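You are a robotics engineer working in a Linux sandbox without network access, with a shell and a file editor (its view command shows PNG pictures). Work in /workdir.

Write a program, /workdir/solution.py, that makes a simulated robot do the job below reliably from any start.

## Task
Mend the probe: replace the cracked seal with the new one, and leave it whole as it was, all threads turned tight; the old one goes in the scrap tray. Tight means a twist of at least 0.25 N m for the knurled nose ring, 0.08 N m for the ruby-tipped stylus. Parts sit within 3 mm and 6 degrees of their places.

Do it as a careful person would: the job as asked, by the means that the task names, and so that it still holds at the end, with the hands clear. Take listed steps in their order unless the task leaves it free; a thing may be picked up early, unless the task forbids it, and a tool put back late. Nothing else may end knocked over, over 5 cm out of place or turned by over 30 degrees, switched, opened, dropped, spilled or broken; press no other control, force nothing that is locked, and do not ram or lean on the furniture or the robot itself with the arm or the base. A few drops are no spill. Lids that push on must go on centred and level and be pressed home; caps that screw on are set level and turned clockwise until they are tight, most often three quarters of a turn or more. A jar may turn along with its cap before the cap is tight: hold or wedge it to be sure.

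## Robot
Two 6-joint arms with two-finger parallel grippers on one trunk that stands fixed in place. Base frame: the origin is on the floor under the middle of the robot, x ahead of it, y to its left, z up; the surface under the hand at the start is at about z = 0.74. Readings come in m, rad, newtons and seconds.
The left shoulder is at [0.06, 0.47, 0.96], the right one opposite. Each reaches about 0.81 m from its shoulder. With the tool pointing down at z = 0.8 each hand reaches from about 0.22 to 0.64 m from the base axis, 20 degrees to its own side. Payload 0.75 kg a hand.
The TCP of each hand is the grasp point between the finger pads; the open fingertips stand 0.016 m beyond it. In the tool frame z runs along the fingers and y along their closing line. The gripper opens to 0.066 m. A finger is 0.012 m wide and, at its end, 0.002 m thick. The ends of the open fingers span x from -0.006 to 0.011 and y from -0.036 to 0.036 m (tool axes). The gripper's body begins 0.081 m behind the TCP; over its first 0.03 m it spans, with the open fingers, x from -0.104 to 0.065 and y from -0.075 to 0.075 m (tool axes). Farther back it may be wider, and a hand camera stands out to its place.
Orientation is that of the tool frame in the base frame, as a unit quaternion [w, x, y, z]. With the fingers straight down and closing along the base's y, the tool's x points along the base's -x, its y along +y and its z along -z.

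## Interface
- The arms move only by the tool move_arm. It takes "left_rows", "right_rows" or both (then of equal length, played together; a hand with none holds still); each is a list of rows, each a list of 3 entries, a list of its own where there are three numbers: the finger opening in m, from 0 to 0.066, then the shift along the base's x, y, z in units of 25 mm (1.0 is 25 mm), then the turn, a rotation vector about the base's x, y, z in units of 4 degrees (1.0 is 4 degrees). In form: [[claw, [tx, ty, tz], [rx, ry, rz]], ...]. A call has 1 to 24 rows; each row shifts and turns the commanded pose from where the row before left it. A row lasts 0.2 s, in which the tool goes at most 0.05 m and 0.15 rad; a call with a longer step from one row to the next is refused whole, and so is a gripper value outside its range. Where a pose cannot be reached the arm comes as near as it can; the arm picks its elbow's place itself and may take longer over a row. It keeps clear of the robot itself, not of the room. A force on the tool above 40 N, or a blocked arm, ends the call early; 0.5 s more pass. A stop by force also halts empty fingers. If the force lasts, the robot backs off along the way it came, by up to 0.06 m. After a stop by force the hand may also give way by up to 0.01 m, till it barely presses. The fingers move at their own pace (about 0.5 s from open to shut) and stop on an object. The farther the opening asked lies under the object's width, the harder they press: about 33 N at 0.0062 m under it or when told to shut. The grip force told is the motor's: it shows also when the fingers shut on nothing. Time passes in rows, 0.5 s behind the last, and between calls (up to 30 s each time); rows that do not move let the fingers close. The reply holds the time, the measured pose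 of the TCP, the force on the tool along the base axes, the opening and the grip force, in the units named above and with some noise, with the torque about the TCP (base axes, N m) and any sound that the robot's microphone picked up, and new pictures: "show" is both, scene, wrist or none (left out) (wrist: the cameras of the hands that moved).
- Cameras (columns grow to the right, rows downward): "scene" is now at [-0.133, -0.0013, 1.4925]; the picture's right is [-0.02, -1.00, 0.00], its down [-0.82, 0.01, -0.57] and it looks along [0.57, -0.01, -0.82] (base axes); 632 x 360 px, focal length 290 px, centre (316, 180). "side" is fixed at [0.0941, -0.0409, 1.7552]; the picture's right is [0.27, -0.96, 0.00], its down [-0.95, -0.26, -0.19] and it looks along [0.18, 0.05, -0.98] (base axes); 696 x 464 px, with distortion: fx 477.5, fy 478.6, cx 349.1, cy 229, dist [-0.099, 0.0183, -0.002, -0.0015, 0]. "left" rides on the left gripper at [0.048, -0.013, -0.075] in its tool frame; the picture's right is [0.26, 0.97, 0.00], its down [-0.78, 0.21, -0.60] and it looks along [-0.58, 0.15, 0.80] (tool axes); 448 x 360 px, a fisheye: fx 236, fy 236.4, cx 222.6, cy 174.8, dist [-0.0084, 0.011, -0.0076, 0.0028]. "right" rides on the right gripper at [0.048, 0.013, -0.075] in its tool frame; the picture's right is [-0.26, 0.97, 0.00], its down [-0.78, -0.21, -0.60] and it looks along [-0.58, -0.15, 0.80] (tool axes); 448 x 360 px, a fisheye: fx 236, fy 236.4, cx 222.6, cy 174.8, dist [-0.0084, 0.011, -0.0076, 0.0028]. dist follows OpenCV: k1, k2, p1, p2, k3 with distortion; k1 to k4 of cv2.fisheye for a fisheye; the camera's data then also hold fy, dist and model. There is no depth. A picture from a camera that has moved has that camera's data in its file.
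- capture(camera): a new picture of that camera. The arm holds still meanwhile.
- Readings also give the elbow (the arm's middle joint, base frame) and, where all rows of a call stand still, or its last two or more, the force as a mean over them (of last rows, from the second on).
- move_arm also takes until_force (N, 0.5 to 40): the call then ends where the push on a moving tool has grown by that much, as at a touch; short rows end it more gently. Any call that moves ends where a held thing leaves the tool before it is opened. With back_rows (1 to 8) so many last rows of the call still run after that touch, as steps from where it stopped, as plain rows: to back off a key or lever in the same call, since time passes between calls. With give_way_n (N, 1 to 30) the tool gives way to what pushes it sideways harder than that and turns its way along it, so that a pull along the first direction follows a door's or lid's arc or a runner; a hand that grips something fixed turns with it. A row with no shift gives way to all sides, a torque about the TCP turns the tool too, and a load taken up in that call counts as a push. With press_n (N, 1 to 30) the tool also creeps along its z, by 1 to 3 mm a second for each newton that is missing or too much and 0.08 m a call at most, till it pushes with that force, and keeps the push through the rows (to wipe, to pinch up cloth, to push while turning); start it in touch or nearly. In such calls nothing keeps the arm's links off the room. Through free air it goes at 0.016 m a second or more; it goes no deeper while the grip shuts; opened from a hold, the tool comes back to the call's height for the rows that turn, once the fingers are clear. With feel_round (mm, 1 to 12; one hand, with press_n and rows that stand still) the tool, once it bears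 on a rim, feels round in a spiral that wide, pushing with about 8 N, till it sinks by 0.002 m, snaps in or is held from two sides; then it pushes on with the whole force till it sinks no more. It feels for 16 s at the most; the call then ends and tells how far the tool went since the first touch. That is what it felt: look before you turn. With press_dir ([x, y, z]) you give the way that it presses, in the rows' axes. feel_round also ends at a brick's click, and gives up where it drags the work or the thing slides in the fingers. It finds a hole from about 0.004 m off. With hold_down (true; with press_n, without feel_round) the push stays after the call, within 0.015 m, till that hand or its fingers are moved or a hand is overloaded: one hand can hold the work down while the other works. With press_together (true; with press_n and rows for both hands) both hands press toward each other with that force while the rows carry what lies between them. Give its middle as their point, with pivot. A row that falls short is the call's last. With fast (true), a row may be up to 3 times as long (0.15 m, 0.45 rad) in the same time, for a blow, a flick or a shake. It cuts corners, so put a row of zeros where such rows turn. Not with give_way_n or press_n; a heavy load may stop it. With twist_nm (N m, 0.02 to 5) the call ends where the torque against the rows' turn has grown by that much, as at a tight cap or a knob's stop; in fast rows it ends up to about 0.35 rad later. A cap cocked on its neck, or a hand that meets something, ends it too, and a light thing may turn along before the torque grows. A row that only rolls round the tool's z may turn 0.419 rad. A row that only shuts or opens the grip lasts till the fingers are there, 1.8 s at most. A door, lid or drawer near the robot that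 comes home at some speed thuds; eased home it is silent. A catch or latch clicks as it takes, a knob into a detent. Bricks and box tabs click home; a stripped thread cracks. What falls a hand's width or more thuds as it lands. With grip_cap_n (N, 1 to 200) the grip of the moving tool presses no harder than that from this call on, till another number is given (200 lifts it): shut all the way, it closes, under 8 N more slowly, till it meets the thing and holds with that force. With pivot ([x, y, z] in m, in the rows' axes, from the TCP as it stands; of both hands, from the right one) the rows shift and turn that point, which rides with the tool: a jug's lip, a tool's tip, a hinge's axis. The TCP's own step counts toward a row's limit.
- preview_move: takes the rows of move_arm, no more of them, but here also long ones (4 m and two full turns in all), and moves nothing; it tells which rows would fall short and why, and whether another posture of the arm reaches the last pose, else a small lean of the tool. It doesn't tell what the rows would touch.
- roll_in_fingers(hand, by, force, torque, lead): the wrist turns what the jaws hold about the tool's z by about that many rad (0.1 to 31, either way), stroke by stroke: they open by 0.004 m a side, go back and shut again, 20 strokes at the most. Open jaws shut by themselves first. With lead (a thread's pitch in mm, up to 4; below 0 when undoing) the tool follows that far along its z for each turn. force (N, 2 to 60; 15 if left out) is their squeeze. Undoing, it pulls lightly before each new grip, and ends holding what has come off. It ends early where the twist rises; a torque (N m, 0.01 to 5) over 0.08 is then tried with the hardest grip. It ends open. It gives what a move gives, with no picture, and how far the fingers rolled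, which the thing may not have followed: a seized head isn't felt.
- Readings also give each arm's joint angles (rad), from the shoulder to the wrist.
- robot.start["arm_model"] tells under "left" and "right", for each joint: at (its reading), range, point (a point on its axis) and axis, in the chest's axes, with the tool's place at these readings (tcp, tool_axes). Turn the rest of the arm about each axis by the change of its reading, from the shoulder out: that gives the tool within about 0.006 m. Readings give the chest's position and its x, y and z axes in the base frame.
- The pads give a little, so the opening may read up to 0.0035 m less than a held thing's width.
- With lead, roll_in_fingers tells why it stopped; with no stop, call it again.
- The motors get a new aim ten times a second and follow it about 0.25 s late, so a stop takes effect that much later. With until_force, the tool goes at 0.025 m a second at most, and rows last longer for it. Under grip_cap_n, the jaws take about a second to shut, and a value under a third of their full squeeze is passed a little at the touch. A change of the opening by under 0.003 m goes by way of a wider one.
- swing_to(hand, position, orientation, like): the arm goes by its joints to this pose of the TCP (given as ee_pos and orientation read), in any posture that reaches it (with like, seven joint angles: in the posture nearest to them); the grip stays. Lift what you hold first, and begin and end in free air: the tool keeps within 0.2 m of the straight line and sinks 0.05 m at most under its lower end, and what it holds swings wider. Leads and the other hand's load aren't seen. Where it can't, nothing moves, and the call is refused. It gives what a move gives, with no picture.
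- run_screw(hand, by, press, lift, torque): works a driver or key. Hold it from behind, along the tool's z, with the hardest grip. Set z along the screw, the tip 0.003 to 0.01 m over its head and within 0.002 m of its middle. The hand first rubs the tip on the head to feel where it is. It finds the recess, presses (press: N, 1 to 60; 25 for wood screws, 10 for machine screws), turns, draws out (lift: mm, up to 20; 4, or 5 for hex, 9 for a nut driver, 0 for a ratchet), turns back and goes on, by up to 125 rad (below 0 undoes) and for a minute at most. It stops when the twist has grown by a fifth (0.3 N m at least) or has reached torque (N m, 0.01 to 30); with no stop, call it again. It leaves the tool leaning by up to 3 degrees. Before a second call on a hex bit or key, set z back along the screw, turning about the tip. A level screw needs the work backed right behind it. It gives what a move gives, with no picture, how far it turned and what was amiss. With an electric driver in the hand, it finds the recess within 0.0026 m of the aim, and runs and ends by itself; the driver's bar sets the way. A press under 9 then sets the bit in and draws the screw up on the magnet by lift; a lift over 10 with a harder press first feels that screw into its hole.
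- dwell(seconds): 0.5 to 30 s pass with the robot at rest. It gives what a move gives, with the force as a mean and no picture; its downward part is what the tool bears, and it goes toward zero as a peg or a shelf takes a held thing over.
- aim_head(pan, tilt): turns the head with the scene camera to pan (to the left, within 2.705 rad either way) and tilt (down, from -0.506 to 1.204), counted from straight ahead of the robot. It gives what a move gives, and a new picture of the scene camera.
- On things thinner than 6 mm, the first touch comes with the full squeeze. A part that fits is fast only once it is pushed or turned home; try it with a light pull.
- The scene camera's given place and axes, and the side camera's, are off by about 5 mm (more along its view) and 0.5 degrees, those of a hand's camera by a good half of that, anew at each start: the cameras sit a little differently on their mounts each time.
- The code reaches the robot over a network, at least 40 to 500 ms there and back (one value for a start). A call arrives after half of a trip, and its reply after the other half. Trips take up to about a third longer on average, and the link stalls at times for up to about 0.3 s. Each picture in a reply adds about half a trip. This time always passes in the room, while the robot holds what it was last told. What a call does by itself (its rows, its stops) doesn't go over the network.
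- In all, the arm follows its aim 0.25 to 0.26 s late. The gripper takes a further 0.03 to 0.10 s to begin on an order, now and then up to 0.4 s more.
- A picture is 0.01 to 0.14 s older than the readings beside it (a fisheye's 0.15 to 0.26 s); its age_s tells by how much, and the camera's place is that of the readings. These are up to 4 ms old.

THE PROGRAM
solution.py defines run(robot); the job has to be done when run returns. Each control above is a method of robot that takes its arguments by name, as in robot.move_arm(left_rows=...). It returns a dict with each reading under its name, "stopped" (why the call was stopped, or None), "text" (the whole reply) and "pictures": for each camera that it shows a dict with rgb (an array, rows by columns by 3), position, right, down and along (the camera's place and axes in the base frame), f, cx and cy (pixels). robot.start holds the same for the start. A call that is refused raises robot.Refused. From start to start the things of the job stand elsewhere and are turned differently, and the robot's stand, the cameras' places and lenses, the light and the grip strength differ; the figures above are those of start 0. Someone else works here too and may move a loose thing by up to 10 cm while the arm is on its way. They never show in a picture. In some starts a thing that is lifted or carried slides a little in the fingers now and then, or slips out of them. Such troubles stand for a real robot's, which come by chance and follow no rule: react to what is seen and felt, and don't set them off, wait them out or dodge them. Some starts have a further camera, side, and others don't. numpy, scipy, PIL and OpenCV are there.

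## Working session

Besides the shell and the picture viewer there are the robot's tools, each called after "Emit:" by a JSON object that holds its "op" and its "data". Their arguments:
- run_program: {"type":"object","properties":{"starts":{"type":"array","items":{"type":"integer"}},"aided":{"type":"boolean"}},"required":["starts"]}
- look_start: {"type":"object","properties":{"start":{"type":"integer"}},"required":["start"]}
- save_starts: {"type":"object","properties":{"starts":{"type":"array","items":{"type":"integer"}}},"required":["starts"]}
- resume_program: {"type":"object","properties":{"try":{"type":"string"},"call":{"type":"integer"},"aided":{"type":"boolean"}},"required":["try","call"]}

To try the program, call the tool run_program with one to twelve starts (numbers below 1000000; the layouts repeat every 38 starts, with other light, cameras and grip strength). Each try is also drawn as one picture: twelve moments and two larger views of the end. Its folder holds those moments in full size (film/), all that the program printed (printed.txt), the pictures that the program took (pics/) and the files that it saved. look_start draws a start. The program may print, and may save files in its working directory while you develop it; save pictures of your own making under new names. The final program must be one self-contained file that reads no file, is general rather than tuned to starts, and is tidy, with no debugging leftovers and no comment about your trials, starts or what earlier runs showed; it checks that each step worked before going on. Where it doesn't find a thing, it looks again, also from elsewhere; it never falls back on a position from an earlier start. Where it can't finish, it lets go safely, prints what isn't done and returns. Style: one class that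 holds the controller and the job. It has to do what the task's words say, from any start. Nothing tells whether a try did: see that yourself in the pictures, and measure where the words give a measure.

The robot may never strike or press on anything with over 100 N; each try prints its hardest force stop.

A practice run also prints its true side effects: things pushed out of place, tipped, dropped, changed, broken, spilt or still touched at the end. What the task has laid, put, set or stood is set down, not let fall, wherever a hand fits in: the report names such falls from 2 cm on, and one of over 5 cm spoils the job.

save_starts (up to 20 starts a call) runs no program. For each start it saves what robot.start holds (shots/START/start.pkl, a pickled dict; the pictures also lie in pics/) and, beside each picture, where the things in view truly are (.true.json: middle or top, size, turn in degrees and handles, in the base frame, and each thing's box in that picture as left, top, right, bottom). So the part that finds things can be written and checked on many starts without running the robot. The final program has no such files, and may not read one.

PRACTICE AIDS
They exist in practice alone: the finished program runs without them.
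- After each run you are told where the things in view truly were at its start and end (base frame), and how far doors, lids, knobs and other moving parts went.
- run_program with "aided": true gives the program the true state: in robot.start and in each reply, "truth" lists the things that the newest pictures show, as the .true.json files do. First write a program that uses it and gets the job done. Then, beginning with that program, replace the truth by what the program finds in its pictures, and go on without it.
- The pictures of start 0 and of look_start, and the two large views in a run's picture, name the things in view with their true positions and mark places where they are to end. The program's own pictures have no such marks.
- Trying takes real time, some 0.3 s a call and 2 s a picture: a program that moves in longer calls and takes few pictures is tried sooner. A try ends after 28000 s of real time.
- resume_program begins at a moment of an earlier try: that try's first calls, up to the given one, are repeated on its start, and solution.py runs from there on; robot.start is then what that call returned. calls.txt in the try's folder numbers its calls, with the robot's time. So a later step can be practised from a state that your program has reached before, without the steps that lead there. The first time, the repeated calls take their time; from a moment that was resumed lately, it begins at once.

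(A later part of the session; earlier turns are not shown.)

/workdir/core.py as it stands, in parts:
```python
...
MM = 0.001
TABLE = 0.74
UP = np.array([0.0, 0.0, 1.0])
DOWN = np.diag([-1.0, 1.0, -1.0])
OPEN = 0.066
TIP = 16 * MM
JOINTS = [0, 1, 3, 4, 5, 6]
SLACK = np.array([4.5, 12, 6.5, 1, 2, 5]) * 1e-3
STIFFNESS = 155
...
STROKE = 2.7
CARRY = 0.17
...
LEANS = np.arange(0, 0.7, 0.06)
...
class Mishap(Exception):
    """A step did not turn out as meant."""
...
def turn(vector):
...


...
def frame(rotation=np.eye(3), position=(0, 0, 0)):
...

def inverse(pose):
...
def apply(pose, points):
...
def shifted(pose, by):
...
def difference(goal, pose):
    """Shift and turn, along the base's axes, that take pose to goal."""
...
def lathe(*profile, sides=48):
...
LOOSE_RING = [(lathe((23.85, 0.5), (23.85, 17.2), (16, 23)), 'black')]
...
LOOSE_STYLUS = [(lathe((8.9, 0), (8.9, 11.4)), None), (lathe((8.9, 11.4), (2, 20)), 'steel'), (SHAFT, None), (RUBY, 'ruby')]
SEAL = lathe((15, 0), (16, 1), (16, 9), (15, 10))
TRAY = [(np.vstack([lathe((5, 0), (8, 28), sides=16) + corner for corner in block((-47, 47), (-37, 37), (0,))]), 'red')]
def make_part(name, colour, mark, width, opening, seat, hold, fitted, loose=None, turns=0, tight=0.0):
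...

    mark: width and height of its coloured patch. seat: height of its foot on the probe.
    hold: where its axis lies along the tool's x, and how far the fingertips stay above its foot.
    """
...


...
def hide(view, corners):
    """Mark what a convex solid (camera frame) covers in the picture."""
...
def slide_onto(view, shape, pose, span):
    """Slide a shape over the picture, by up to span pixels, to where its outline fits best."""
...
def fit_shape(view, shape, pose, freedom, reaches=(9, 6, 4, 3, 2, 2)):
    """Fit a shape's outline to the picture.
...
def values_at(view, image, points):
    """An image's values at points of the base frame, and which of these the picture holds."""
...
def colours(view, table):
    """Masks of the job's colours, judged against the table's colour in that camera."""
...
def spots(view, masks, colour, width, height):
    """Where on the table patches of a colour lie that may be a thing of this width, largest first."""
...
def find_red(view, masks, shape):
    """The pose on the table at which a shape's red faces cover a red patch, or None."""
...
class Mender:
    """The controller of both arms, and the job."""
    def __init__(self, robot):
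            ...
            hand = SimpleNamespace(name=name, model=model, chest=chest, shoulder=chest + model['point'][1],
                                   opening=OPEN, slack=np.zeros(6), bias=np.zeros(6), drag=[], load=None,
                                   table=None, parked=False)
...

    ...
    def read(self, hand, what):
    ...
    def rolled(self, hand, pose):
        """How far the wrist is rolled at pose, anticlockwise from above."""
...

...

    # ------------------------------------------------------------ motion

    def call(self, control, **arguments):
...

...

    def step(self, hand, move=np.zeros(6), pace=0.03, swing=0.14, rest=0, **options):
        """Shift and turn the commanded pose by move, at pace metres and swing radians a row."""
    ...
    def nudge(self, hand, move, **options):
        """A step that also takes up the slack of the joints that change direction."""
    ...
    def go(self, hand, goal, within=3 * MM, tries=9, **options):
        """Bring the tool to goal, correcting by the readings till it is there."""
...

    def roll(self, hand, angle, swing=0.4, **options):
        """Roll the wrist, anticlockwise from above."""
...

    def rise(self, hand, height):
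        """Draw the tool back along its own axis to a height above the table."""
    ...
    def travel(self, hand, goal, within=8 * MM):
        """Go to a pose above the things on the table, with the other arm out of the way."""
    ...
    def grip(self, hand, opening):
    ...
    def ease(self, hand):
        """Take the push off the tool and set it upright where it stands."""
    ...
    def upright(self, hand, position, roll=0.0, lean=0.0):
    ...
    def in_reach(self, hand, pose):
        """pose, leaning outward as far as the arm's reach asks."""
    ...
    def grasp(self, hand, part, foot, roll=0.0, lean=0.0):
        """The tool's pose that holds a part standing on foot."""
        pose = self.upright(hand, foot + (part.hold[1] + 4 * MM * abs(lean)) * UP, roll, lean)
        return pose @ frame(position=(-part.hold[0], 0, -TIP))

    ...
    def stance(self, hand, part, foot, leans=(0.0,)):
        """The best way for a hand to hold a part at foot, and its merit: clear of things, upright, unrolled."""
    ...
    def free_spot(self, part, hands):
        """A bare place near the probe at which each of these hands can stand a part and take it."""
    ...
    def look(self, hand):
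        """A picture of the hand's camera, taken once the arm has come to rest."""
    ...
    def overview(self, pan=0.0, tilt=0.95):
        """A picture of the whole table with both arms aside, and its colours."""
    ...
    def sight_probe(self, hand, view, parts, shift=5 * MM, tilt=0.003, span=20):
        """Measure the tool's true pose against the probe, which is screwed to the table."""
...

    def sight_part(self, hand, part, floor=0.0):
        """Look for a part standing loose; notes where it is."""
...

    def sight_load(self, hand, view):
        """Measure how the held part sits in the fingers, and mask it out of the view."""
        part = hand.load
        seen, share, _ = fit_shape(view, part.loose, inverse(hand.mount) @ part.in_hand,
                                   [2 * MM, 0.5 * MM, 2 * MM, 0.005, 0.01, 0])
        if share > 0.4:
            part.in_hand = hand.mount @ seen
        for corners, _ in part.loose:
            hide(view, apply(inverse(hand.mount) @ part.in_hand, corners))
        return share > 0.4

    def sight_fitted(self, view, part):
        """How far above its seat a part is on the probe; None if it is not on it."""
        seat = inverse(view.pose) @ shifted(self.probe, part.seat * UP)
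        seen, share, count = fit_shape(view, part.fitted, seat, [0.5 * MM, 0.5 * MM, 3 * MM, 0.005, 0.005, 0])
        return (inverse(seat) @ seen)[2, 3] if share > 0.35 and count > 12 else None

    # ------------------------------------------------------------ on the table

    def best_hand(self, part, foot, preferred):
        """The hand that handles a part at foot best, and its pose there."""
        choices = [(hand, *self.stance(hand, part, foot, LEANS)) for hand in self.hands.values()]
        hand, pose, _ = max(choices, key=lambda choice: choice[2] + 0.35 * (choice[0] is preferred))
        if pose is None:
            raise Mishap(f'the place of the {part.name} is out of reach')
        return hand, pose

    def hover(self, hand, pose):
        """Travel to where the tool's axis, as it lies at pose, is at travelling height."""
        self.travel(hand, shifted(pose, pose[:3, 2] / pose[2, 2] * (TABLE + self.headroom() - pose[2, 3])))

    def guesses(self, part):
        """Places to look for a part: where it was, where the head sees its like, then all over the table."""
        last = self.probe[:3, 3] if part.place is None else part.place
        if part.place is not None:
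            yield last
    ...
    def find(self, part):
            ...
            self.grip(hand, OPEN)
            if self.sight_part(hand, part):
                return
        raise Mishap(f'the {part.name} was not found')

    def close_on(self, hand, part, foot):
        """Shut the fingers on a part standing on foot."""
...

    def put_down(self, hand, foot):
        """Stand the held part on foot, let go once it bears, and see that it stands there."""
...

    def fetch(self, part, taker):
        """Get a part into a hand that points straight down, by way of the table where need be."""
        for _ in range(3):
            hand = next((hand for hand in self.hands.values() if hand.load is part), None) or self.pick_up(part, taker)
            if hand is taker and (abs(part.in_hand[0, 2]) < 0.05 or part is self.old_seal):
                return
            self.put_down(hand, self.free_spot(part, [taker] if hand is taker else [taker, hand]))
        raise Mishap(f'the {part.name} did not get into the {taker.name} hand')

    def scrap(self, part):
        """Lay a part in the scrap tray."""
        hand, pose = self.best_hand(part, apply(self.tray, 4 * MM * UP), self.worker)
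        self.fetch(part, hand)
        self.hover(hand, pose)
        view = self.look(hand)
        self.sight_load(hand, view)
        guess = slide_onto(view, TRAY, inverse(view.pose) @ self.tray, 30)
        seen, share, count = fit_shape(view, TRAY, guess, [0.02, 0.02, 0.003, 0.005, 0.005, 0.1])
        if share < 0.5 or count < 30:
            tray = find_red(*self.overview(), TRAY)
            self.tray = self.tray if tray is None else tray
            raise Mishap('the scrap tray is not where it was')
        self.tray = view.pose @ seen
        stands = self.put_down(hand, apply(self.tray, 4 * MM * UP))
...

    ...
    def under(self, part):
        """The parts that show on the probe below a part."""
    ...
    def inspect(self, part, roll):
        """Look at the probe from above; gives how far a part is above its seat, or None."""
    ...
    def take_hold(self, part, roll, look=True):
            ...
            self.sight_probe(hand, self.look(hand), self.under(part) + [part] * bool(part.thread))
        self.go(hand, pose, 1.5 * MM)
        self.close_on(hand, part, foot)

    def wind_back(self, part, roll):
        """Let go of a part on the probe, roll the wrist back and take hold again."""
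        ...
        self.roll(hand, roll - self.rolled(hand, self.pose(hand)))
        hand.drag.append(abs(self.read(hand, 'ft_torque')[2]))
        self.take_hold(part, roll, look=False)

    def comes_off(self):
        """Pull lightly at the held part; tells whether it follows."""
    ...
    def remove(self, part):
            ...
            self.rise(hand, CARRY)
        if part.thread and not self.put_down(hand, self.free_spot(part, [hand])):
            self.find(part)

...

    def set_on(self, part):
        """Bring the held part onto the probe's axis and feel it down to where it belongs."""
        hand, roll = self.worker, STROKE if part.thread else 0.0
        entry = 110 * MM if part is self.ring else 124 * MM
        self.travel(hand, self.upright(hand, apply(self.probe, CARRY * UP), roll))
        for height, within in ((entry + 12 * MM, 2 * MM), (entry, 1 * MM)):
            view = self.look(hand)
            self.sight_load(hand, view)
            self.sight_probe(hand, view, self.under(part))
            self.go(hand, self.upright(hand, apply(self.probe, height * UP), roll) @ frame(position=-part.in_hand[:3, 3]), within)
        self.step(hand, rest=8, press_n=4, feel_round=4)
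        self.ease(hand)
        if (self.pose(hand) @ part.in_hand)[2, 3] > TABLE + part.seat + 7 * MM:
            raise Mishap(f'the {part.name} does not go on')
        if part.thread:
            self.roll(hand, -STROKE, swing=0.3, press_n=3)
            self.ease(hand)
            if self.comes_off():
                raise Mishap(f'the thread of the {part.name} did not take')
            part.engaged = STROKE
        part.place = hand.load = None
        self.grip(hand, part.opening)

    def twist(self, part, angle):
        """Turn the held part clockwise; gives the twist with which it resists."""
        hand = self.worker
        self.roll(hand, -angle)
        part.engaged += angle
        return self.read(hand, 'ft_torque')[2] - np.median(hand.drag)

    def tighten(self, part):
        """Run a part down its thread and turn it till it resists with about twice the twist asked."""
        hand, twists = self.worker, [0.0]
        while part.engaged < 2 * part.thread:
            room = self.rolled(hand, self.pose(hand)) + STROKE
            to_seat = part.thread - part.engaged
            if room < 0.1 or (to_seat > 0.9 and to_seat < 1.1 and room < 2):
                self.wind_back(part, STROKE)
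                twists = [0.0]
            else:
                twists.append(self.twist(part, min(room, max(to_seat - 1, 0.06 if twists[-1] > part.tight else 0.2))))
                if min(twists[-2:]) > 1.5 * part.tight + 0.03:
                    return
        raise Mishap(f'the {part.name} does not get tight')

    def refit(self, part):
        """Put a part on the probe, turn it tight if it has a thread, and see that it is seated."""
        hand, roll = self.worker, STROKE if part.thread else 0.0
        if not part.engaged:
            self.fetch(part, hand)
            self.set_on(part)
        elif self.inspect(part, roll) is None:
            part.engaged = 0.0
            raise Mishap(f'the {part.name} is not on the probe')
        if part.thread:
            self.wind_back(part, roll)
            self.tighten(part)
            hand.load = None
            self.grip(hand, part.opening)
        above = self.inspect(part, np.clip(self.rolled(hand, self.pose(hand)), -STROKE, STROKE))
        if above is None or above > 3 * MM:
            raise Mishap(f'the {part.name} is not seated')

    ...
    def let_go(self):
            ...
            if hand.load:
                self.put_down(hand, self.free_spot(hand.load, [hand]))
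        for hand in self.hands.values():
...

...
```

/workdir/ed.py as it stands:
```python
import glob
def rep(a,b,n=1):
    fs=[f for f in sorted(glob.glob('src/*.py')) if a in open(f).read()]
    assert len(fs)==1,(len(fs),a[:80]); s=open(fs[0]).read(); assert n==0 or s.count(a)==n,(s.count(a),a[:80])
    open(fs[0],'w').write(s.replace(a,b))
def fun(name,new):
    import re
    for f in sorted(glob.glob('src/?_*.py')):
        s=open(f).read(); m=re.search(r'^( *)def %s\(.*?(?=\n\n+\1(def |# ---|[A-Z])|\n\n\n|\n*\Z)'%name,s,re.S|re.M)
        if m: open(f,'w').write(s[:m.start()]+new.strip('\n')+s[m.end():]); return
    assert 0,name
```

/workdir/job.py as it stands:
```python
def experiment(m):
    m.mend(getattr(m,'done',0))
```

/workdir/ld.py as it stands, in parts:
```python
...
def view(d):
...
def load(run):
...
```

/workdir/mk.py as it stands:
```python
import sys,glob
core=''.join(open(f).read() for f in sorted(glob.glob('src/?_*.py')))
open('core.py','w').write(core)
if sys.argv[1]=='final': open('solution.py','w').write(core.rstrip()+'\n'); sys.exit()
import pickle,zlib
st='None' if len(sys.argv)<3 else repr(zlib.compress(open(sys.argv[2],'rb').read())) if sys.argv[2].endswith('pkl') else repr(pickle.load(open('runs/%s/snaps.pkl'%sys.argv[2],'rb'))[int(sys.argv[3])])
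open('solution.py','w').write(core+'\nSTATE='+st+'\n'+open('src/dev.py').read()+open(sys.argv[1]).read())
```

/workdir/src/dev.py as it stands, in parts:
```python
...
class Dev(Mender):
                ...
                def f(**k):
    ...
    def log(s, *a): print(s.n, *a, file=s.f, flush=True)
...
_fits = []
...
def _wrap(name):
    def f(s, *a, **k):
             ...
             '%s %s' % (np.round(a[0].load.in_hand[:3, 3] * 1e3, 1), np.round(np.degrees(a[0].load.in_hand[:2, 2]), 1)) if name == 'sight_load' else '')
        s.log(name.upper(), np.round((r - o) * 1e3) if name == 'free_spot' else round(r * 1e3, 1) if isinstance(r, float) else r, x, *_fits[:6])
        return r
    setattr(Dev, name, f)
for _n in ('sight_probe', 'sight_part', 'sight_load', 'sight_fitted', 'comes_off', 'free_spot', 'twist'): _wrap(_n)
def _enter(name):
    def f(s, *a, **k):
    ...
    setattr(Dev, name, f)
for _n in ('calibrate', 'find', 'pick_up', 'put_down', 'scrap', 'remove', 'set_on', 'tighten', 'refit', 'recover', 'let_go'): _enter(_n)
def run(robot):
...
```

```bash
cd /workdir && cat ld.py vw.py | head -70; python3 - <<'E'
import pickle
for r in ('024_start8','024_start22','024_start0'):
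    V=pickle.load(open('/workdir/runs/%s/views.pkl'%r,'rb'))
    print(r,[(v['n'],v['load'][0][:3],[t['tilt'] for k,t in v['truth'].items() if v['load'][0] in k]) for v in V if v['load']])
E
```

```text
import pickle,numpy as np,cv2
from core import *
from mos import mosaic
np.set_printoptions(precision=1,suppress=True,linewidth=200)
def view(d):
    R=d['pose']
    p=dict(rgb=d['rgb'],right=R[:3,0],down=R[:3,1],along=R[:3,2],position=R[:3,3],f=d['focal'][0],fy=d['focal'][1],cx=d['centre'][0],cy=d['centre'][1])
    if d['lens'] is not None: p.update(dist=d['lens'][:-1][::-1],model='fisheye')
    v=make_view(p); v.hidden=np.unpackbits(d['hidden'])[:v.hidden.size].reshape(v.hidden.shape)>0
    return v
def load(run):
    V=pickle.load(open(f'runs/{run}/views.pkl','rb'))
    if V and 'truth' not in V[0]:
        import re
        names={'new':'new seal','cra':'cracked seal','knu':'knurled nose ring','rub':'ruby-tipped stylus'}
        ev=[(int(l.split()[0]),names[k],np.array(x.split(),float)/1e3+[.41,.05,.74]) for l in open(f'runs/{run}/log.txt') for k,x in re.findall(r'<(new|cra|knu|rub)\[([^]]*)\]',l)]
        for d in V: d['truth']={k:dict(centre=x) for n,k,x in ev if n<=d['n']}
    return V
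def draw(d,v,shape,pose,half=60,out=240,txt=''):
    ps=outline(v,shape,pose); c=project(v,apply(pose,np.vstack([s[0] for s in shape]))); c=((c.min(0)+c.max(0))/2)
    k=out/2/half; A=np.array([[k,0,out/2-k*c[0]],[0,k,out/2-k*c[1]]])
    im=cv2.warpAffine(d['rgb'][...,::-1].copy(),A,(out,out),flags=cv2.INTER_CUBIC)
    for _,_,px,_ in ps:
        for q in px@A[:,:2].T+A[:,2]: cv2.circle(im,(int(q[0]*16),int(q[1]*16)),12,(255,255,0),-1,shift=4)
    cv2.putText(im,'%d %s'%(d['n'],txt),(2,12),0,0.42,(0,255,255)); return im
import sys,pickle,numpy as np,cv2
from mos import mosaic
def show(run,ns=None,cols=4,scale=1.0,crop=None,out='v/a.png'):
    V=pickle.load(open(f'runs/{run}/views.pkl','rb')); ims=[]
    for v in V:
        if ns and v['n'] not in ns: continue
        im=v['rgb'][...,::-1].copy()
        if crop: im=im[crop[1]:crop[3],crop[0]:crop[2]]
        im=cv2.resize(im,None,fx=scale,fy=scale,interpolation=cv2.INTER_CUBIC)
        cv2.putText(im,'%d%s'%(v['n'],v['hand'][0]),(3,14),0,0.5,(0,255,255),1); ims.append(im)
    mosaic(ims,out,cols)
if __name__=='__main__':
    a=sys.argv
    show(a[1],eval(a[2]) if len(a)>2 else None,int(a[3]) if len(a)>3 else 4,float(a[4]) if len(a)>4 else 1,eval(a[5]) if len(a)>5 else None)
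024_start8 [(71, 'sty', [1]), (121, 'nos', [1]), (142, 'cra', [0]), (143, 'cra', [0]), (168, 'new', [1]), (171, 'new', [0]), (196, 'nos', [1]), (199, 'nos', [1]), (207, 'nos', [22]), (211, 'nos', [21]), (217, 'nos', [27]), (219, 'nos', [27]), (225, 'nos', [21]), (229, 'nos', [21]), (236, 'nos', [27]), (238, 'nos', [27]), (248, 'nos', [24])]
024_start22 [(64, 'sty', [1]), (112, 'nos', [2]), (137, 'cra', [3]), (175, 'cra', [5]), (176, 'cra', [5]), (235, 'cra', [3]), (238, 'cra', [1]), (269, 'new', [0]), (293, 'new', [0]), (296, 'new', [1]), (304, 'new', [0]), (307, 'new', [0]), (333, 'nos', [0]), (338, 'nos', [0]), (348, 'nos', [12]), (350, 'nos', [11]), (363, 'nos', [10]), (367, 'nos', [11]), (378, 'nos', [8]), (387, 'nos', [8]), (395, 'nos', [12]), (397, 'nos', [12]), (407, 'nos', [20])]
024_start0 [(64, 'sty', [0]), (111, 'nos', [0]), (132, 'cra', [3]), (167, 'cra', [0]), (168, 'cra', [0]), (206, 'new', [1]), (208, 'new', [1]), (231, 'nos', [1]), (233, 'nos', [1]), (241, 'nos', [9]), (246, 'nos', [10]), (319, 'sty', [1]), (321, 'sty', [1])]
```

```bash
cd /workdir && python3 vw.py 024_start8 '[196,207,168,71]' 4 1.6 '(110,120,330,340)'
```

```text
(no output)
```

View /workdir/v/a.png

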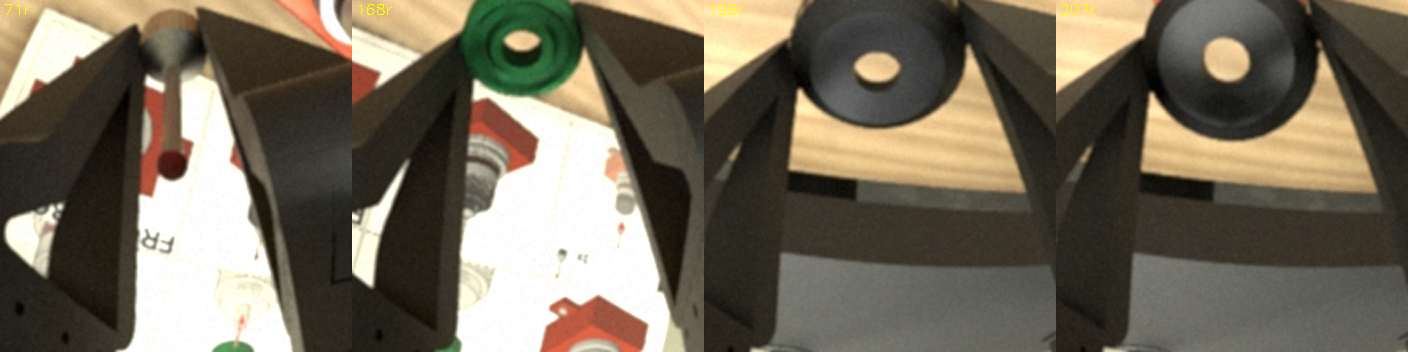

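```bash
cd /workdir && cat > tl1.py <<'E'
from ld import *
import sys
SH={'stylus':LOOSE_STYLUS,'nose ring':LOOSE_RING,'cracked seal':[(SEAL,'brown')],'new seal':[(SEAL,'green')]}
for r in sys.argv[1:]:
    first={}; out=[]
    for d in load(r):
        if not d['load']: first={}; continue
        name,ih=d['load']; ih=first.setdefault(name,ih); v=view(d)
        fits=[]
        for a in (0,-.2,.2,-.4,.4):
            g=frame(position=(3*MM,0,10*MM))@frame(turn([0,a,0]))@frame(position=(-3*MM,0,-10*MM))@ih
            fits.append(fit_shape(v,SH[name],inverse(d['mount'])@g,[3*MM,0.5*MM,2*MM,0.005,0.15,0]))
        s,sh,c=max(fits,key=lambda f:f[1]); p=d['mount']@s; p0=d['mount']@fits[0][0]
        tt=[t['tilt'] for k,t in d['truth'].items() if name in k][0]
        out.append('%d%s t%d:%.0f/%.2f(%.0f/%.2f)'%(d['n'],name[:3],tt,np.degrees(p[0,2]),sh,np.degrees(p0[0,2]),fits[0][1]))
    print(r,'  '.join(out))
E
python3 tl1.py 024_start8 024_start22 024_start0
```

```text
024_start8 71sty t1:-2/0.61(-2/0.61)  121nos t1:0/0.89(0/0.89)  142cra t0:-0/0.80(-0/0.80)  143cra t0:-3/0.81(0/0.80)  168new t1:1/1.00(1/1.00)  171new t0:3/1.00(3/1.00)  196nos t1:1/0.76(3/0.74)  199nos t1:5/0.81(4/0.79)  207nos t22:20/0.93(20/0.93)  211nos t21:20/0.97(19/0.91)  217nos t27:24/0.90(18/0.84)  219nos t27:25/0.90(10/0.60)  225nos t21:19/0.98(19/0.98)  229nos t21:20/0.99(19/0.94)  236nos t27:24/0.92(18/0.92)  238nos t27:21/0.85(13/0.68)  248nos t24:25/1.00(13/0.81)
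024_start22 64sty t1:-2/0.77(-2/0.77)  112nos t2:-7/0.82(-6/0.78)  137cra t3:-5/0.78(-4/0.77)  175cra t5:-2/0.88(-2/0.88)  176cra t5:-2/0.86(-2/0.86)  235cra t3:0/0.85(1/0.84)  238cra t1:18/0.75(-0/0.67)  269new t0:-5/1.00(-5/1.00)  293new t0:4/1.00(4/1.00)  296new t1:4/1.00(4/1.00)  304new t0:5/1.00(5/1.00)  307new t0:4/1.00(4/1.00)  333nos t0:0/0.76(2/0.73)  338nos t0:-1/0.93(0/0.91)  348nos t12:9/0.75(9/0.75)  350nos t11:10/0.80(9/0.79)  363nos t10:9/0.77(9/0.76)  367nos t11:9/0.89(8/0.89)  378nos t8:7/0.76(7/0.76)  387nos t8:6/0.82(7/0.80)  395nos t12:10/0.78(10/0.78)  397nos t12:9/0.77(10/0.76)  407nos t20:19/1.00(18/0.96)
024_start0 64sty t0:-1/0.51(-1/0.51)  111nos t0:2/0.83(2/0.83)  132cra t3:1/1.00(1/1.00)  167cra t0:-9/0.65(-6/0.65)  168cra t0:-12/0.64(-6/0.63)  206new t1:3/1.00(3/1.00)  208new t1:3/1.00(3/1.00)  231nos t1:0/0.77(2/0.76)  233nos t1:2/0.76(2/0.75)  241nos t9:7/0.78(8/0.77)  246nos t10:6/0.79(6/0.79)  319sty t1:0/0.62(0/0.62)  321sty t1:0/0.55(0/0.55)
```

```bash
cd /workdir && python3 - <<'E'
from ed import *
rep("""hold: where its axis lies along the tool's x, and how far the fingertips stay above its foot.""","""hold: where its axis lies along the tool's x, and how far above its seat the fingertips stay.""")
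rep("""TIP = 16 * MM
""","""TIP = 16 * MM
DEEP = 3.5 * MM
""")
rep("""        pose = self.upright(hand, foot + (part.hold[1] + 4 * MM * abs(lean)) * UP, roll, lean)
""","""        above = part.hold[1] if foot[2] > TABLE + part.seat / 2 else DEEP + 4 * MM * abs(lean)
        pose = self.upright(hand, foot + above * UP, roll, lean)
""")
rep('''    def roll(self, hand, angle''','''    def sink(self, hand, goal, stride=4 * MM):
        """Lower the tool to goal in short steps that correct its drift; ends early where it bears."""
        stalls = 0
        for _ in range(30):
            pose = self.pose(hand)
            miss = difference(goal, pose)
            if miss[2] > -1 * MM or stalls == 2:
                return
            drop = np.clip(-miss[2], 2 * MM, stride if -miss[2] < 6 * stride else 2 * stride)
            self.nudge(hand, np.r_[0.7 * miss[:2], -drop, 0.5 * miss[3:]])
            stalls = stalls + 1 if pose[2, 3] - self.pose(hand)[2, 3] < 0.25 * drop else 0

    def roll(self, hand, angle''')
fun('sight_part','''
    def sight_part(self, hand, part):
        """Look for a part standing loose; notes where it is."""
        view = self.look(hand)
        places = spots(view, colours(view, hand.table), part.colour, *part.mark)[:5]
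        guesses = [inverse(view.pose) @ frame(position=place) for place in places]
        if part.place is not None:
            last = inverse(view.pose) @ frame(position=part.place)
            guesses += [last, slide_onto(view, part.loose, last, 30)]
        fits = [fit_shape(view, part.loose, guess, [0.01, 0.01, 0.005, 0.005, 0.005, 0], (6, 4, 3, 2, 2))
                for guess in guesses]
        seen, share, count = max(fits, key=lambda fit: fit[1] * (fit[2] > 12), default=(None, 0, 0))
        if share < 0.45 or count <= 12:
            return False
        part.place = (view.pose @ seen)[:3, 3]
        return True
''')
fun('sight_load','''
    def sight_load(self, hand, view):
        """Measure how the held part sits in the fingers, and mask it out of the view."""
        part = hand.load
        held = inverse(hand.mount) @ part.in_hand
        seen, share, _ = max((fit_shape(view, part.loose, guess, [2 * MM, 0.5 * MM, 2 * MM, 0.005, 0.01, 0])
                              for guess in (held, slide_onto(view, part.loose, held, 20))), key=lambda fit: fit[1])
        for slant in (-0.1, 0.1, -0.25, 0.25, -0.4, 0.4):
            guess = held @ frame(turn([0, slant, 0]), (-slant * 8 * MM, 0, 0))
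            askew, better, _ = fit_shape(view, part.loose, guess, [3 * MM, 0.5 * MM, 2 * MM, 0.005, 0.15, 0])
            if better > share + 0.05 and abs(held[:3, 0] @ askew[:3, 2]) * max(part.mark / [2, 1]) > 3.3 * MM:
                seen, share = askew, better
        if share > 0.4:
            part.in_hand = hand.mount @ seen
        for corners, _ in part.loose:
            hide(view, apply(inverse(hand.mount) @ part.in_hand, corners))

    def sight_tray(self, hand):
        """Measure where the scrap tray stands, looking past the held part."""
        view = self.look(hand)
        self.sight_load(hand, view)
        guess = slide_onto(view, TRAY, inverse(view.pose) @ self.tray, 30)
        seen, share, count = fit_shape(view, TRAY, guess, [0.02, 0.02, 0.003, 0.005, 0.005, 0.1])
        if share < 0.5 or count < 30:
            tray = find_red(*self.overview(), TRAY)
            self.tray = self.tray if tray is None else tray
            raise Mishap('the scrap tray is not where it was')
        self.tray = view.pose @ seen

    def lies_in_tray(self, hand, part):
        """Whether the tray's red shows all round a part."""
        view = self.look(hand)
        red, shown = values_at(view, colours(view, hand.table)['red'], part.place + lathe((20, 0)))
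        return shown.any() and red[shown].mean() > 0.8 and part.place[2] < TABLE + 15 * MM
''')
rep("""            if self.sight_part(hand, part):
                return
""","""            if self.sight_part(hand, part):
                return hand
""")
fun('put_down','''
    def carry(self, hand, foot):
        """Bring the held part above foot; gives the tool's pose that stands it there, level."""
        part = hand.load
        self.sight_load(hand, self.look(hand))
        lean = np.arctan2(-part.in_hand[0, 2], -part.in_hand[2, 2])
        pose, _ = self.stance(hand, part, foot, LEANS if part is self.old_seal else [lean])
        if pose is None:
            pose = self.in_reach(hand, self.grasp(hand, part, foot, 0, lean))
        self.hover(hand, pose)
        return pose

    def release(self, hand, pose, foot):
        """Lower the held part on to foot, let go once it bears, and see whether it stands there."""
        part = hand.load
        self.go(hand, shifted(pose, foot + 25 * MM * UP - (pose @ part.in_hand)[:3, 3]), 5 * MM)
        self.sight_load(hand, self.look(hand))
        self.sink(hand, shifted(pose, foot - 3 * MM * UP - (pose @ part.in_hand)[:3, 3]), 6 * MM)
        part.place = np.r_[(self.pose(hand) @ part.in_hand)[:2, 3], foot[2]]
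        hand.load = None
        self.grip(hand, min(part.opening, part.width + 16 * MM))
        self.rise(hand, 70 * MM)
        return self.sight_part(hand, part)

    def put_down(self, hand, takers):
        """Stand the held part on a free spot of the table."""
        foot = self.free_spot(hand.load, takers)
        return self.release(hand, self.carry(hand, foot), foot)
''')
rep("self.put_down(hand, self.free_spot(part, [taker] if hand is taker else [taker, hand]))","self.put_down(hand, [taker] if hand is taker else [taker, hand])")
rep("self.put_down(hand, self.free_spot(part, [hand]))","self.put_down(hand, [hand])")
rep("self.put_down(hand, self.free_spot(hand.load, [hand]))","self.put_down(hand, [hand])")
fun('scrap','''
    def scrap(self, part):
        """Lay a part in the scrap tray."""
        if not self.holder(part) and self.lies_in_tray(self.find(part), part):
            return
        hand, _ = self.best_hand(part, apply(self.tray, FLOOR), self.worker)
        self.fetch(part, hand)
        pose = shifted(self.carry(hand, apply(self.tray, FLOOR)), -self.tray[:3, 3])
        self.sight_tray(hand)
        self.go(hand, shifted(pose, self.tray[:3, 3] + 50 * MM * UP), 6 * MM)
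        self.sight_tray(hand)
        if not (self.release(hand, pose, apply(self.tray, FLOOR)) and self.lies_in_tray(hand, part)):
            raise Mishap(f'the {part.name} is not in the tray')
''')
rep("""DOWN = np.diag""","""FLOOR = 4 * MM * UP
DOWN = np.diag""")
rep("""next((hand for hand in self.hands.values() if hand.load is part), None) or self.pick_up""","self.holder(part) or self.pick_up")
rep('''    # ------------------------------------------------------------ motion
''','''    def holder(self, part):
        return next((hand for hand in self.hands.values() if hand.load is part), None)

    # ------------------------------------------------------------ motion
''')
rep("""        self.go(hand, pose, 1.5 * MM)
        self.close_on(hand, part, foot)""","""        if look:
            self.sink(hand, pose)
        self.go(hand, pose, 2 * MM)
        self.close_on(hand, part, foot)""")
fun('set_on','''
    def set_on(self, part):
        """Bring the held part on to the probe's axis, lower it home and start its thread."""
        hand, roll = self.worker, STROKE if part.thread else 0.0
        home = part.seat + (RISE if part.thread else 0)

        def at(height):
            return self.upright(hand, apply(self.probe, height * UP), roll) @ frame(position=-part.in_hand[:3, 3])

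        self.travel(hand, self.upright(hand, apply(self.probe, CARRY * UP), roll))
        for height in (max(home + 20 * MM, 124 * MM), home - 2 * MM):
            view = self.look(hand)
            self.sight_load(hand, view)
            if not self.sits_straight(part):
                raise Mishap(f'the {part.name} sits askew in the fingers')
            self.sight_probe(hand, view, self.under(part))
            self.sink(hand, at(height))
        if self.pose(hand)[2, 3] > at(home)[2, 3] + (3 * MM if part is not self.stylus else 0):
            self.step(hand, rest=8, press_n=4, feel_round=4)
            self.ease(hand)
        if self.pose(hand)[2, 3] > at(home)[2, 3] + 4 * MM:
            raise Mishap(f'the {part.name} does not go on')
        if part.thread:
            self.roll(hand, -STROKE, swing=0.3, press_n=3)
            self.ease(hand)
            if self.comes_off():
                raise Mishap(f'the thread of the {part.name} did not take')
            part.engaged = STROKE
        part.place = hand.load = None
        self.grip(hand, part.opening)
''')
rep("""DEEP = 3.5 * MM
""","""DEEP = 3.5 * MM
RISE = 3 * MM
""")
rep("""(abs(part.in_hand[0, 2]) < 0.05 or part is self.old_seal)""","(self.sits_straight(part) or part is self.old_seal)")
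rep('''    def holder(self, part):''','''    def sits_straight(self, part):
        return abs(part.in_hand[0, 2]) < 0.05

    def holder(self, part):''')
rep("""        hand.drag.append(abs(self.read(hand, 'ft_torque')[2]))
""","")
rep(" drag=[],","")
fun('twist','''
    def twist(self, part, angle):
        """Turn the held part clockwise; gives the twist that the wrist feels, its own friction included."""
        self.roll(self.worker, -angle)
        part.engaged += angle
        return self.read(self.worker, 'ft_torque')[2]
''')
fun('tighten','''
    def tighten(self, part):
        """Run a part down its thread, then turn it in small steps till it resists well beyond the twist asked."""
        hand, free = self.worker, []
        while part.engaged < part.thread - 1.3:
            self.wind_back(part, STROKE)
            free.append(self.twist(part, min(2 * STROKE, part.thread - 1.2 - part.engaged)))
        for _ in range(4):
            self.wind_back(part, STROKE)
            felt = []
            while self.rolled(hand, self.pose(hand)) > -STROKE:
                felt.append(self.twist(part, 0.1))
                friction = np.clip(np.median(free + felt[:6]), 0.1, 0.2)
                firm = felt[-1] - friction > 1.5 * part.tight + 0.14
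                slipping = len(felt) > 8 and np.median(felt[-8:]) - friction > 1.2 * part.tight
                if firm or (slipping and part.engaged > part.thread + 0.6):
                    return
        raise Mishap(f'the {part.name} does not get tight')
''')
fun('refit','''
    def refit(self, part):
        """Put a part on the probe, turn it tight if it has a thread, and see that it is seated."""
        hand, roll = self.worker, STROKE if part.thread else 0.0
        if part.place is None and self.inspect(part, roll) is None:
            part.place, part.engaged = self.probe[:3, 3], 0.0
        if part.place is not None:
            self.fetch(part, hand)
            self.set_on(part)
        if part.thread:
            self.tighten(part)
            hand.load = None
            self.grip(hand, part.opening)
        above = self.inspect(part, np.clip(self.rolled(hand, self.pose(hand)), -STROKE, STROKE))
        if above is None or above > 3 * MM:
            raise Mishap(f'the {part.name} is not seated')
''')
rep("('sight_probe', 'sight_part', 'sight_load', 'sight_fitted', 'comes_off', 'free_spot', 'twist')","('sight_probe', 'sight_part', 'sight_load', 'sight_fitted', 'comes_off', 'free_spot', 'lies_in_tray')")
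rep("'put_down', 'scrap'","'release', 'scrap'")
rep("""r, x, *_fits[:6])""","""r, x, *_fits[:8])""")
rep("""def _enter(name):""","""def _tray(s, hand):
    try: Mender.sight_tray(s, hand)
    finally: s.log('TRAY', np.round((s.tray[:3, 3] - s.probe[:3, 3]) * 1e3, 1), _fits[8:9])
Dev.sight_tray = _tray
def _enter(name):""")
E
python3 mk.py job.py && python3 -c "import core"; python3 truth.py | cut -c1-110 | head -40
```

```text
0 [0.41 0.05] y-90 0.55/0.63 S [0.358 0.166] 0.43/0.70 T [ 0.261 -0.204] y-116 0.70/0.33 ['leaflet']
1 [0.41 0.05] y-90 0.55/0.63 S [0.326 0.215] 0.37/0.73 T [ 0.432 -0.242] y-66 0.80/0.44 
2 [0.46 0.1 ] y-90 0.54/0.70 S [0.57  0.004] 0.69/0.70 T [ 0.365 -0.046] y-54 0.60/0.52 
3 [0.41 0.15] y-90 0.47/0.71 S [0.363 0.284] 0.36/0.81 T [ 0.305 -0.147] y-116 0.66/0.41 
4 [0.41 0.05] y-90 0.55/0.63 S [0.439 0.152] 0.49/0.73 T [ 0.363 -0.25 ] y-77 0.78/0.37 
5 [0.46 0.1 ] y-90 0.54/0.70 S [0.301 0.105] 0.44/0.62 T [ 0.419 -0.2  ] y-103 0.76/0.45 
6 [0.396 0.184] y-45 0.44/0.74 S [0.273 0.03 ] 0.49/0.54 T [ 0.508 -0.084] y-81 0.71/0.59 
7 [0.36 0.05] y-90 0.52/0.60 S [ 0.274 -0.04 ] 0.55/0.48 T [ 0.273 -0.219] y-127 0.72/0.33 
8 [ 0.41 -0.05] y-90 0.63/0.55 S [0.296 0.02 ] 0.51/0.54 T [ 0.328 -0.256] y-70 0.77/0.34 
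9 [0.41 0.05] y-90 0.55/0.63 S [ 0.526 -0.013] 0.67/0.65 T [ 0.415 -0.167] y-101 0.73/0.47 
10 [0.46 0.1 ] y-90 0.54/0.70 S [0.567 0.007] 0.69/0.70 T [ 0.327 -0.081] y-75 0.61/0.47 
11 [0.41 0.05] y-90 0.55/0.63 S [0.276 0.091] 0.44/0.60 T [ 0.348 -0.139] y-105 0.67/0.44 
12 [ 0.46 -0.05] y-90 0.66/0.58 S [0.387 0.098] 0.50/0.66 T [ 0.304 -0.304] y-96 0.81/0.30 
13 [0.325 0.184] y-45 0.39/0.71 S [0.373 0.234] 0.39/0.77 T [ 0.494 -0.025] y-40 0.66/0.62 
14 [0.41 0.05] y-90 0.55/0.63 S [0.511 0.305] 0.48/0.90 T [ 0.348 -0.267] y-123 0.79/0.35 
15 [0.46 0.1 ] y-90 0.54/0.70 S [0.506 0.022] 0.63/0.66 T [ 0.323 -0.055] y-75 0.59/0.49 
16 [ 0.46 -0.1 ] y-90 0.70/0.54 S [0.299 0.023] 0.51/0.55 T [ 0.315 -0.261] y-88 0.77/0.33 
17 [0.361 0.219] y-45 0.39/0.75 S [0.395 0.308] 0.37/0.85 T [0.395 0.   ] y-42 0.58/0.58 
18 [ 0.36 -0.05] y-90 0.60/0.52 S [0.337 0.151] 0.42/0.68 T [ 0.294 -0.284] y-88 0.79/0.30 
19 [0.41 0.1 ] y-90 0.51/0.67 S [0.367 0.26 ] 0.37/0.79 T [ 0.394 -0.101] y-121 0.66/0.50 
20 [0.46 0.1 ] y-90 0.54/0.70 S [0.277 0.163] 0.38/0.67 T [ 0.342 -0.127] y-79 0.66/0.44 
21 [0.41 0.05] y-90 0.55/0.63 S [ 0.447 -0.023] 0.63/0.59 T [ 0.388 -0.143] y-79 0.70/0.46 
22 [0.36 0.  ] y-90 0.56/0.56 S [0.26  0.105] 0.42/0.61 T [ 0.275 -0.133] y-107 0.64/0.40 
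23 [ 0.41 -0.1 ] y-90 0.67/0.51 S [ 0.317 -0.017] 0.55/0.52 T [ 0.367 -0.237] y-116 0.77/0.39 
24 [ 0.41 -0.05] y-90 0.63/0.55 S [0.448 0.185] 0.48/0.76 T [ 0.277 -0.278] y-99 0.78/0.29 
25 [0.46 0.1 ] y-90 0.54/0.70 S [0.456 0.21 ] 0.47/0.79 T [ 0.352 -0.113] y-113 0.65/0.46 
26 [0.41 0.05] y-90 0.55/0.63 S [0.315 0.102] 0.45/0.63 T [ 0.285 -0.181] y-84 0.69/0.37 
27 [ 0.41 -0.05] y-90 0.63/0.55 S [0.229 0.119] 0.39/0.61 T [ 0.42  -0.306] y-58 0.86/0.40 
28 [0.41 0.  ] y-90 0.59/0.59 S [0.435 0.088] 0.54/0.67 T [ 0.389 -0.291] y-128 0.83/0.37 
29 [0.325 0.184] y-45 0.39/0.71 S [0.359 0.275] 0.36/0.80 T [ 0.438 -0.105] y-15 0.69/0.53 
30 [0.325 0.184] y-45 0.39/0.71 S [0.234 0.014] 0.49/0.51 T [ 0.444 -0.073] y-46 0.67/0.55 
31 [0.36 0.  ] y-90 0.56/0.56 S [0.276 0.198] 0.35/0.70 T [ 0.373 -0.158] y-53 0.70/0.44 
32 [0.41 0.  ] y-90 0.59/0.59 S [ 0.248 -0.059] 0.56/0.45 T [ 0.296 -0.162] y-83 0.67/0.39 
33 [0.36 0.  ] y-90 0.56/0.56 S [0.288 0.223] 0.34/0.73 T [ 0.388 -0.23 ] y-112 0.77/0.41 
34 [0.46 0.1 ] y-90 0.54/0.70 S [0.332 0.096] 0.46/0.63 T [ 0.403 -0.059] y-66 0.63/0.54 
35 [ 0.41 -0.05] y-90 0.63/0.55 S [0.418 0.046] 0.55/0.63 T [ 0.408 -0.284] y-53 0.83/0.39 
36 [0.46 0.1 ] y-90 0.54/0.70 S [0.302 0.107] 0.44/0.63 T [ 0.402 -0.119] y-61 0.68/0.49 
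37 [0.36 0.  ] y-90 0.56/0.56 S [0.382 0.106] 0.49/0.66 T [ 0.27 -0.25] y-100 0.75/0.30 
```

Emit:
{"op": "run_program", "data": {"starts": [8,22,2,21,13,27], "aided": true}}

```text
start 8: the program ran to its end; ended at 546 s after 342 calls; force stops 0; side effects: none; picture: runs/027_start8/film.png
truly, at the start (base frame, m): new seal middle [0.296, 0.02, 0.745], turned -169.0 degrees; knurled nose ring middle [0.41, -0.05, 0.837], turned -90.0 degrees; ruby-tipped stylus middle [0.41, -0.05, 0.876], turned -90.0 degrees; scrap top [0.328, -0.256, 0.744], turned -70.0 degrees; scrap tray middle [0.328, -0.256, 0.754], turned -70.0 degrees; leaflet middle [0.625, 0.02, 0.873], turned -82.0 degrees
truly, at the end (base frame, m): new seal middle [0.41, -0.05, 0.839], turned 177.0 degrees; knurled nose ring middle [0.41, -0.05, 0.837], turned 46.0 degrees; ruby-tipped stylus middle [0.41, -0.05, 0.876], turned 39.0 degrees; cracked seal middle [0.329, -0.254, 0.749], turned -117.0 degrees; scrap top [0.329, -0.255, 0.744], turned -70.0 degrees; scrap tray middle [0.329, -0.255, 0.754], turned -70.0 degrees
The probe is mended.

start 22: the program ran to its end; ended at 365 s after 260 calls; force stops 0; side effects: none; picture: runs/027_start22/film.png
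truly, at the start (base frame, m): new seal middle [0.26, 0.105, 0.745], turned -29.0 degrees; knurled nose ring middle [0.36, 0.0, 0.837], turned -90.0 degrees; ruby-tipped stylus middle [0.36, 0.0, 0.876], turned -90.0 degrees; scrap top [0.275, -0.133, 0.744], turned -107.0 degrees; scrap tray middle [0.275, -0.133, 0.754], turned -107.0 degrees; leaflet middle [0.611, -0.084, 0.873], turned -86.0 degrees
truly, at the end (base frame, m): new seal middle [0.26, 0.105, 0.745], turned -29.0 degrees; knurled nose ring middle [0.336, 0.127, 0.752], turned -63.0 degrees; ruby-tipped stylus middle [0.412, 0.112, 0.765], turned -119.0 degrees; cracked seal middle [0.206, 0.065, 0.745], turned 130.0 degrees; scrap top [0.275, -0.133, 0.744], turned -107.0 degrees
165 the cracked seal is not where it was
188 the right arm did not get to its place
212 the right arm did not get to its place
235 the right arm did not get to its place
257 the right arm did not get to its place
Stopped: the right arm did not get to its place. Not done: put the cracked seal in the scrap tray; fit the new seal; screw the nose ring tight; screw the stylus tight

start 2: the program ran to its end; ended at 733 s after 440 calls; force stops 0; side effects: none; picture: runs/027_start2/film.png
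truly, at the start (base frame, m): new seal middle [0.57, 0.004, 0.745], turned 36.0 degrees; knurled nose ring middle [0.46, 0.1, 0.837], turned -90.0 degrees; ruby-tipped stylus middle [0.46, 0.1, 0.876], turned -90.0 degrees; scrap top [0.365, -0.046, 0.744], turned -54.0 degrees; scrap tray middle [0.365, -0.046, 0.754], turned -54.0 degrees
truly, at the end (base frame, m): new seal middle [0.46, 0.1, 0.839], turned 84.0 degrees; knurled nose ring middle [0.46, 0.1, 0.837], turned 54.0 degrees; ruby-tipped stylus middle [0.46, 0.1, 0.876], turned 3.0 degrees; cracked seal middle [0.368, -0.042, 0.749], turned -37.0 degrees; scrap top [0.368, -0.043, 0.744], turned -53.0 degrees; bearing block middle [0.33, -0.73, 0.753], turned -82.0 degrees
343 the stylus sits askew in the fingers
The probe is mended.

start 21: the program ran to its end; ended at 599 s after 424 calls; force stops 0; side effects: none; picture: runs/027_start21/film.png
truly, at the start (base frame, m): new seal middle [0.447, -0.023, 0.745], turned 47.0 degrees; knurled nose ring middle [0.41, 0.05, 0.837], turned -90.0 degrees; ruby-tipped stylus middle [0.41, 0.05, 0.876], turned -90.0 degrees; scrap top [0.388, -0.143, 0.744], turned -79.0 degrees; scrap tray middle [0.388, -0.143, 0.754], turned -79.0 degrees
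truly, at the end (base frame, m): new seal middle [0.41, 0.05, 0.839], turned 24.0 degrees; knurled nose ring middle [0.41, 0.05, 0.837], turned 39.0 degrees; ruby-tipped stylus middle [0.41, 0.05, 0.876], turned 1.0 degrees; cracked seal middle [0.391, -0.135, 0.749], turned -150.0 degrees; scrap top [0.39, -0.132, 0.744], turned -79.0 degrees; bearing block middle [0.28, -0.78, 0.753], turned -82.0 degrees
The probe is mended.

start 13: the program ran to its end; ended at 564 s after 419 calls; force stops 0; side effects: none; picture: runs/027_start13/film.png
truly, at the start (base frame, m): new seal middle [0.373, 0.234, 0.745], turned 57.0 degrees; knurled nose ring middle [0.325, 0.184, 0.837], turned -45.0 degrees; ruby-tipped stylus middle [0.325, 0.184, 0.876], turned -45.0 degrees; scrap top [0.494, -0.025, 0.744], turned -40.0 degrees; scrap tray middle [0.494, -0.025, 0.754], turned -40.0 degrees; leaflet middle [0.602, 0.313, 0.873], turned -58.0 degrees
truly, at the end (base frame, m): new seal middle [0.325, 0.184, 0.839], turned -162.0 degrees; knurled nose ring middle [0.325, 0.184, 0.837], turned 16.0 degrees; ruby-tipped stylus middle [0.325, 0.184, 0.876], turned 57.0 degrees; cracked seal middle [0.502, -0.027, 0.749], turned -45.0 degrees; scrap top [0.494, -0.025, 0.744], turned -40.0 degrees
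178 the cracked seal is not in the tray
249 the new seal does not go on
The probe is mended.

start 27: the program ran to its end; ended at 601 s after 405 calls; force stops 0; side effects: none; picture: runs/027_start27/film.png
truly, at the start (base frame, m): new seal middle [0.229, 0.119, 0.745], turned -113.0 degrees; knurled nose ring middle [0.41, -0.05, 0.837], turned -90.0 degrees; ruby-tipped stylus middle [0.41, -0.05, 0.876], turned -90.0 degrees; scrap top [0.42, -0.306, 0.744], turned -58.0 degrees; scrap tray middle [0.42, -0.306, 0.754], turned -58.0 degrees
truly, at the end (base frame, m): new seal middle [0.41, -0.05, 0.839], turned -29.0 degrees; knurled nose ring middle [0.41, -0.05, 0.837], turned 56.0 degrees; ruby-tipped stylus middle [0.29, -0.048, 0.765], turned -134.0 degrees; cracked seal middle [0.417, -0.306, 0.749], turned -100.0 degrees; scrap top [0.42, -0.306, 0.744], turned -58.0 degrees; scrap tray middle [0.42, -0.306, 0.754], turned -58.0 degrees
143 the fingers missed the cracked seal
262 the nose ring slipped
355 the stylus is not where it was
368 the stylus is not where it was
380 the stylus is not where it was
392 the stylus is not where it was
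402 the stylus is not where it was
Stopped: the stylus is not where it was. Not done: screw the stylus tight
```

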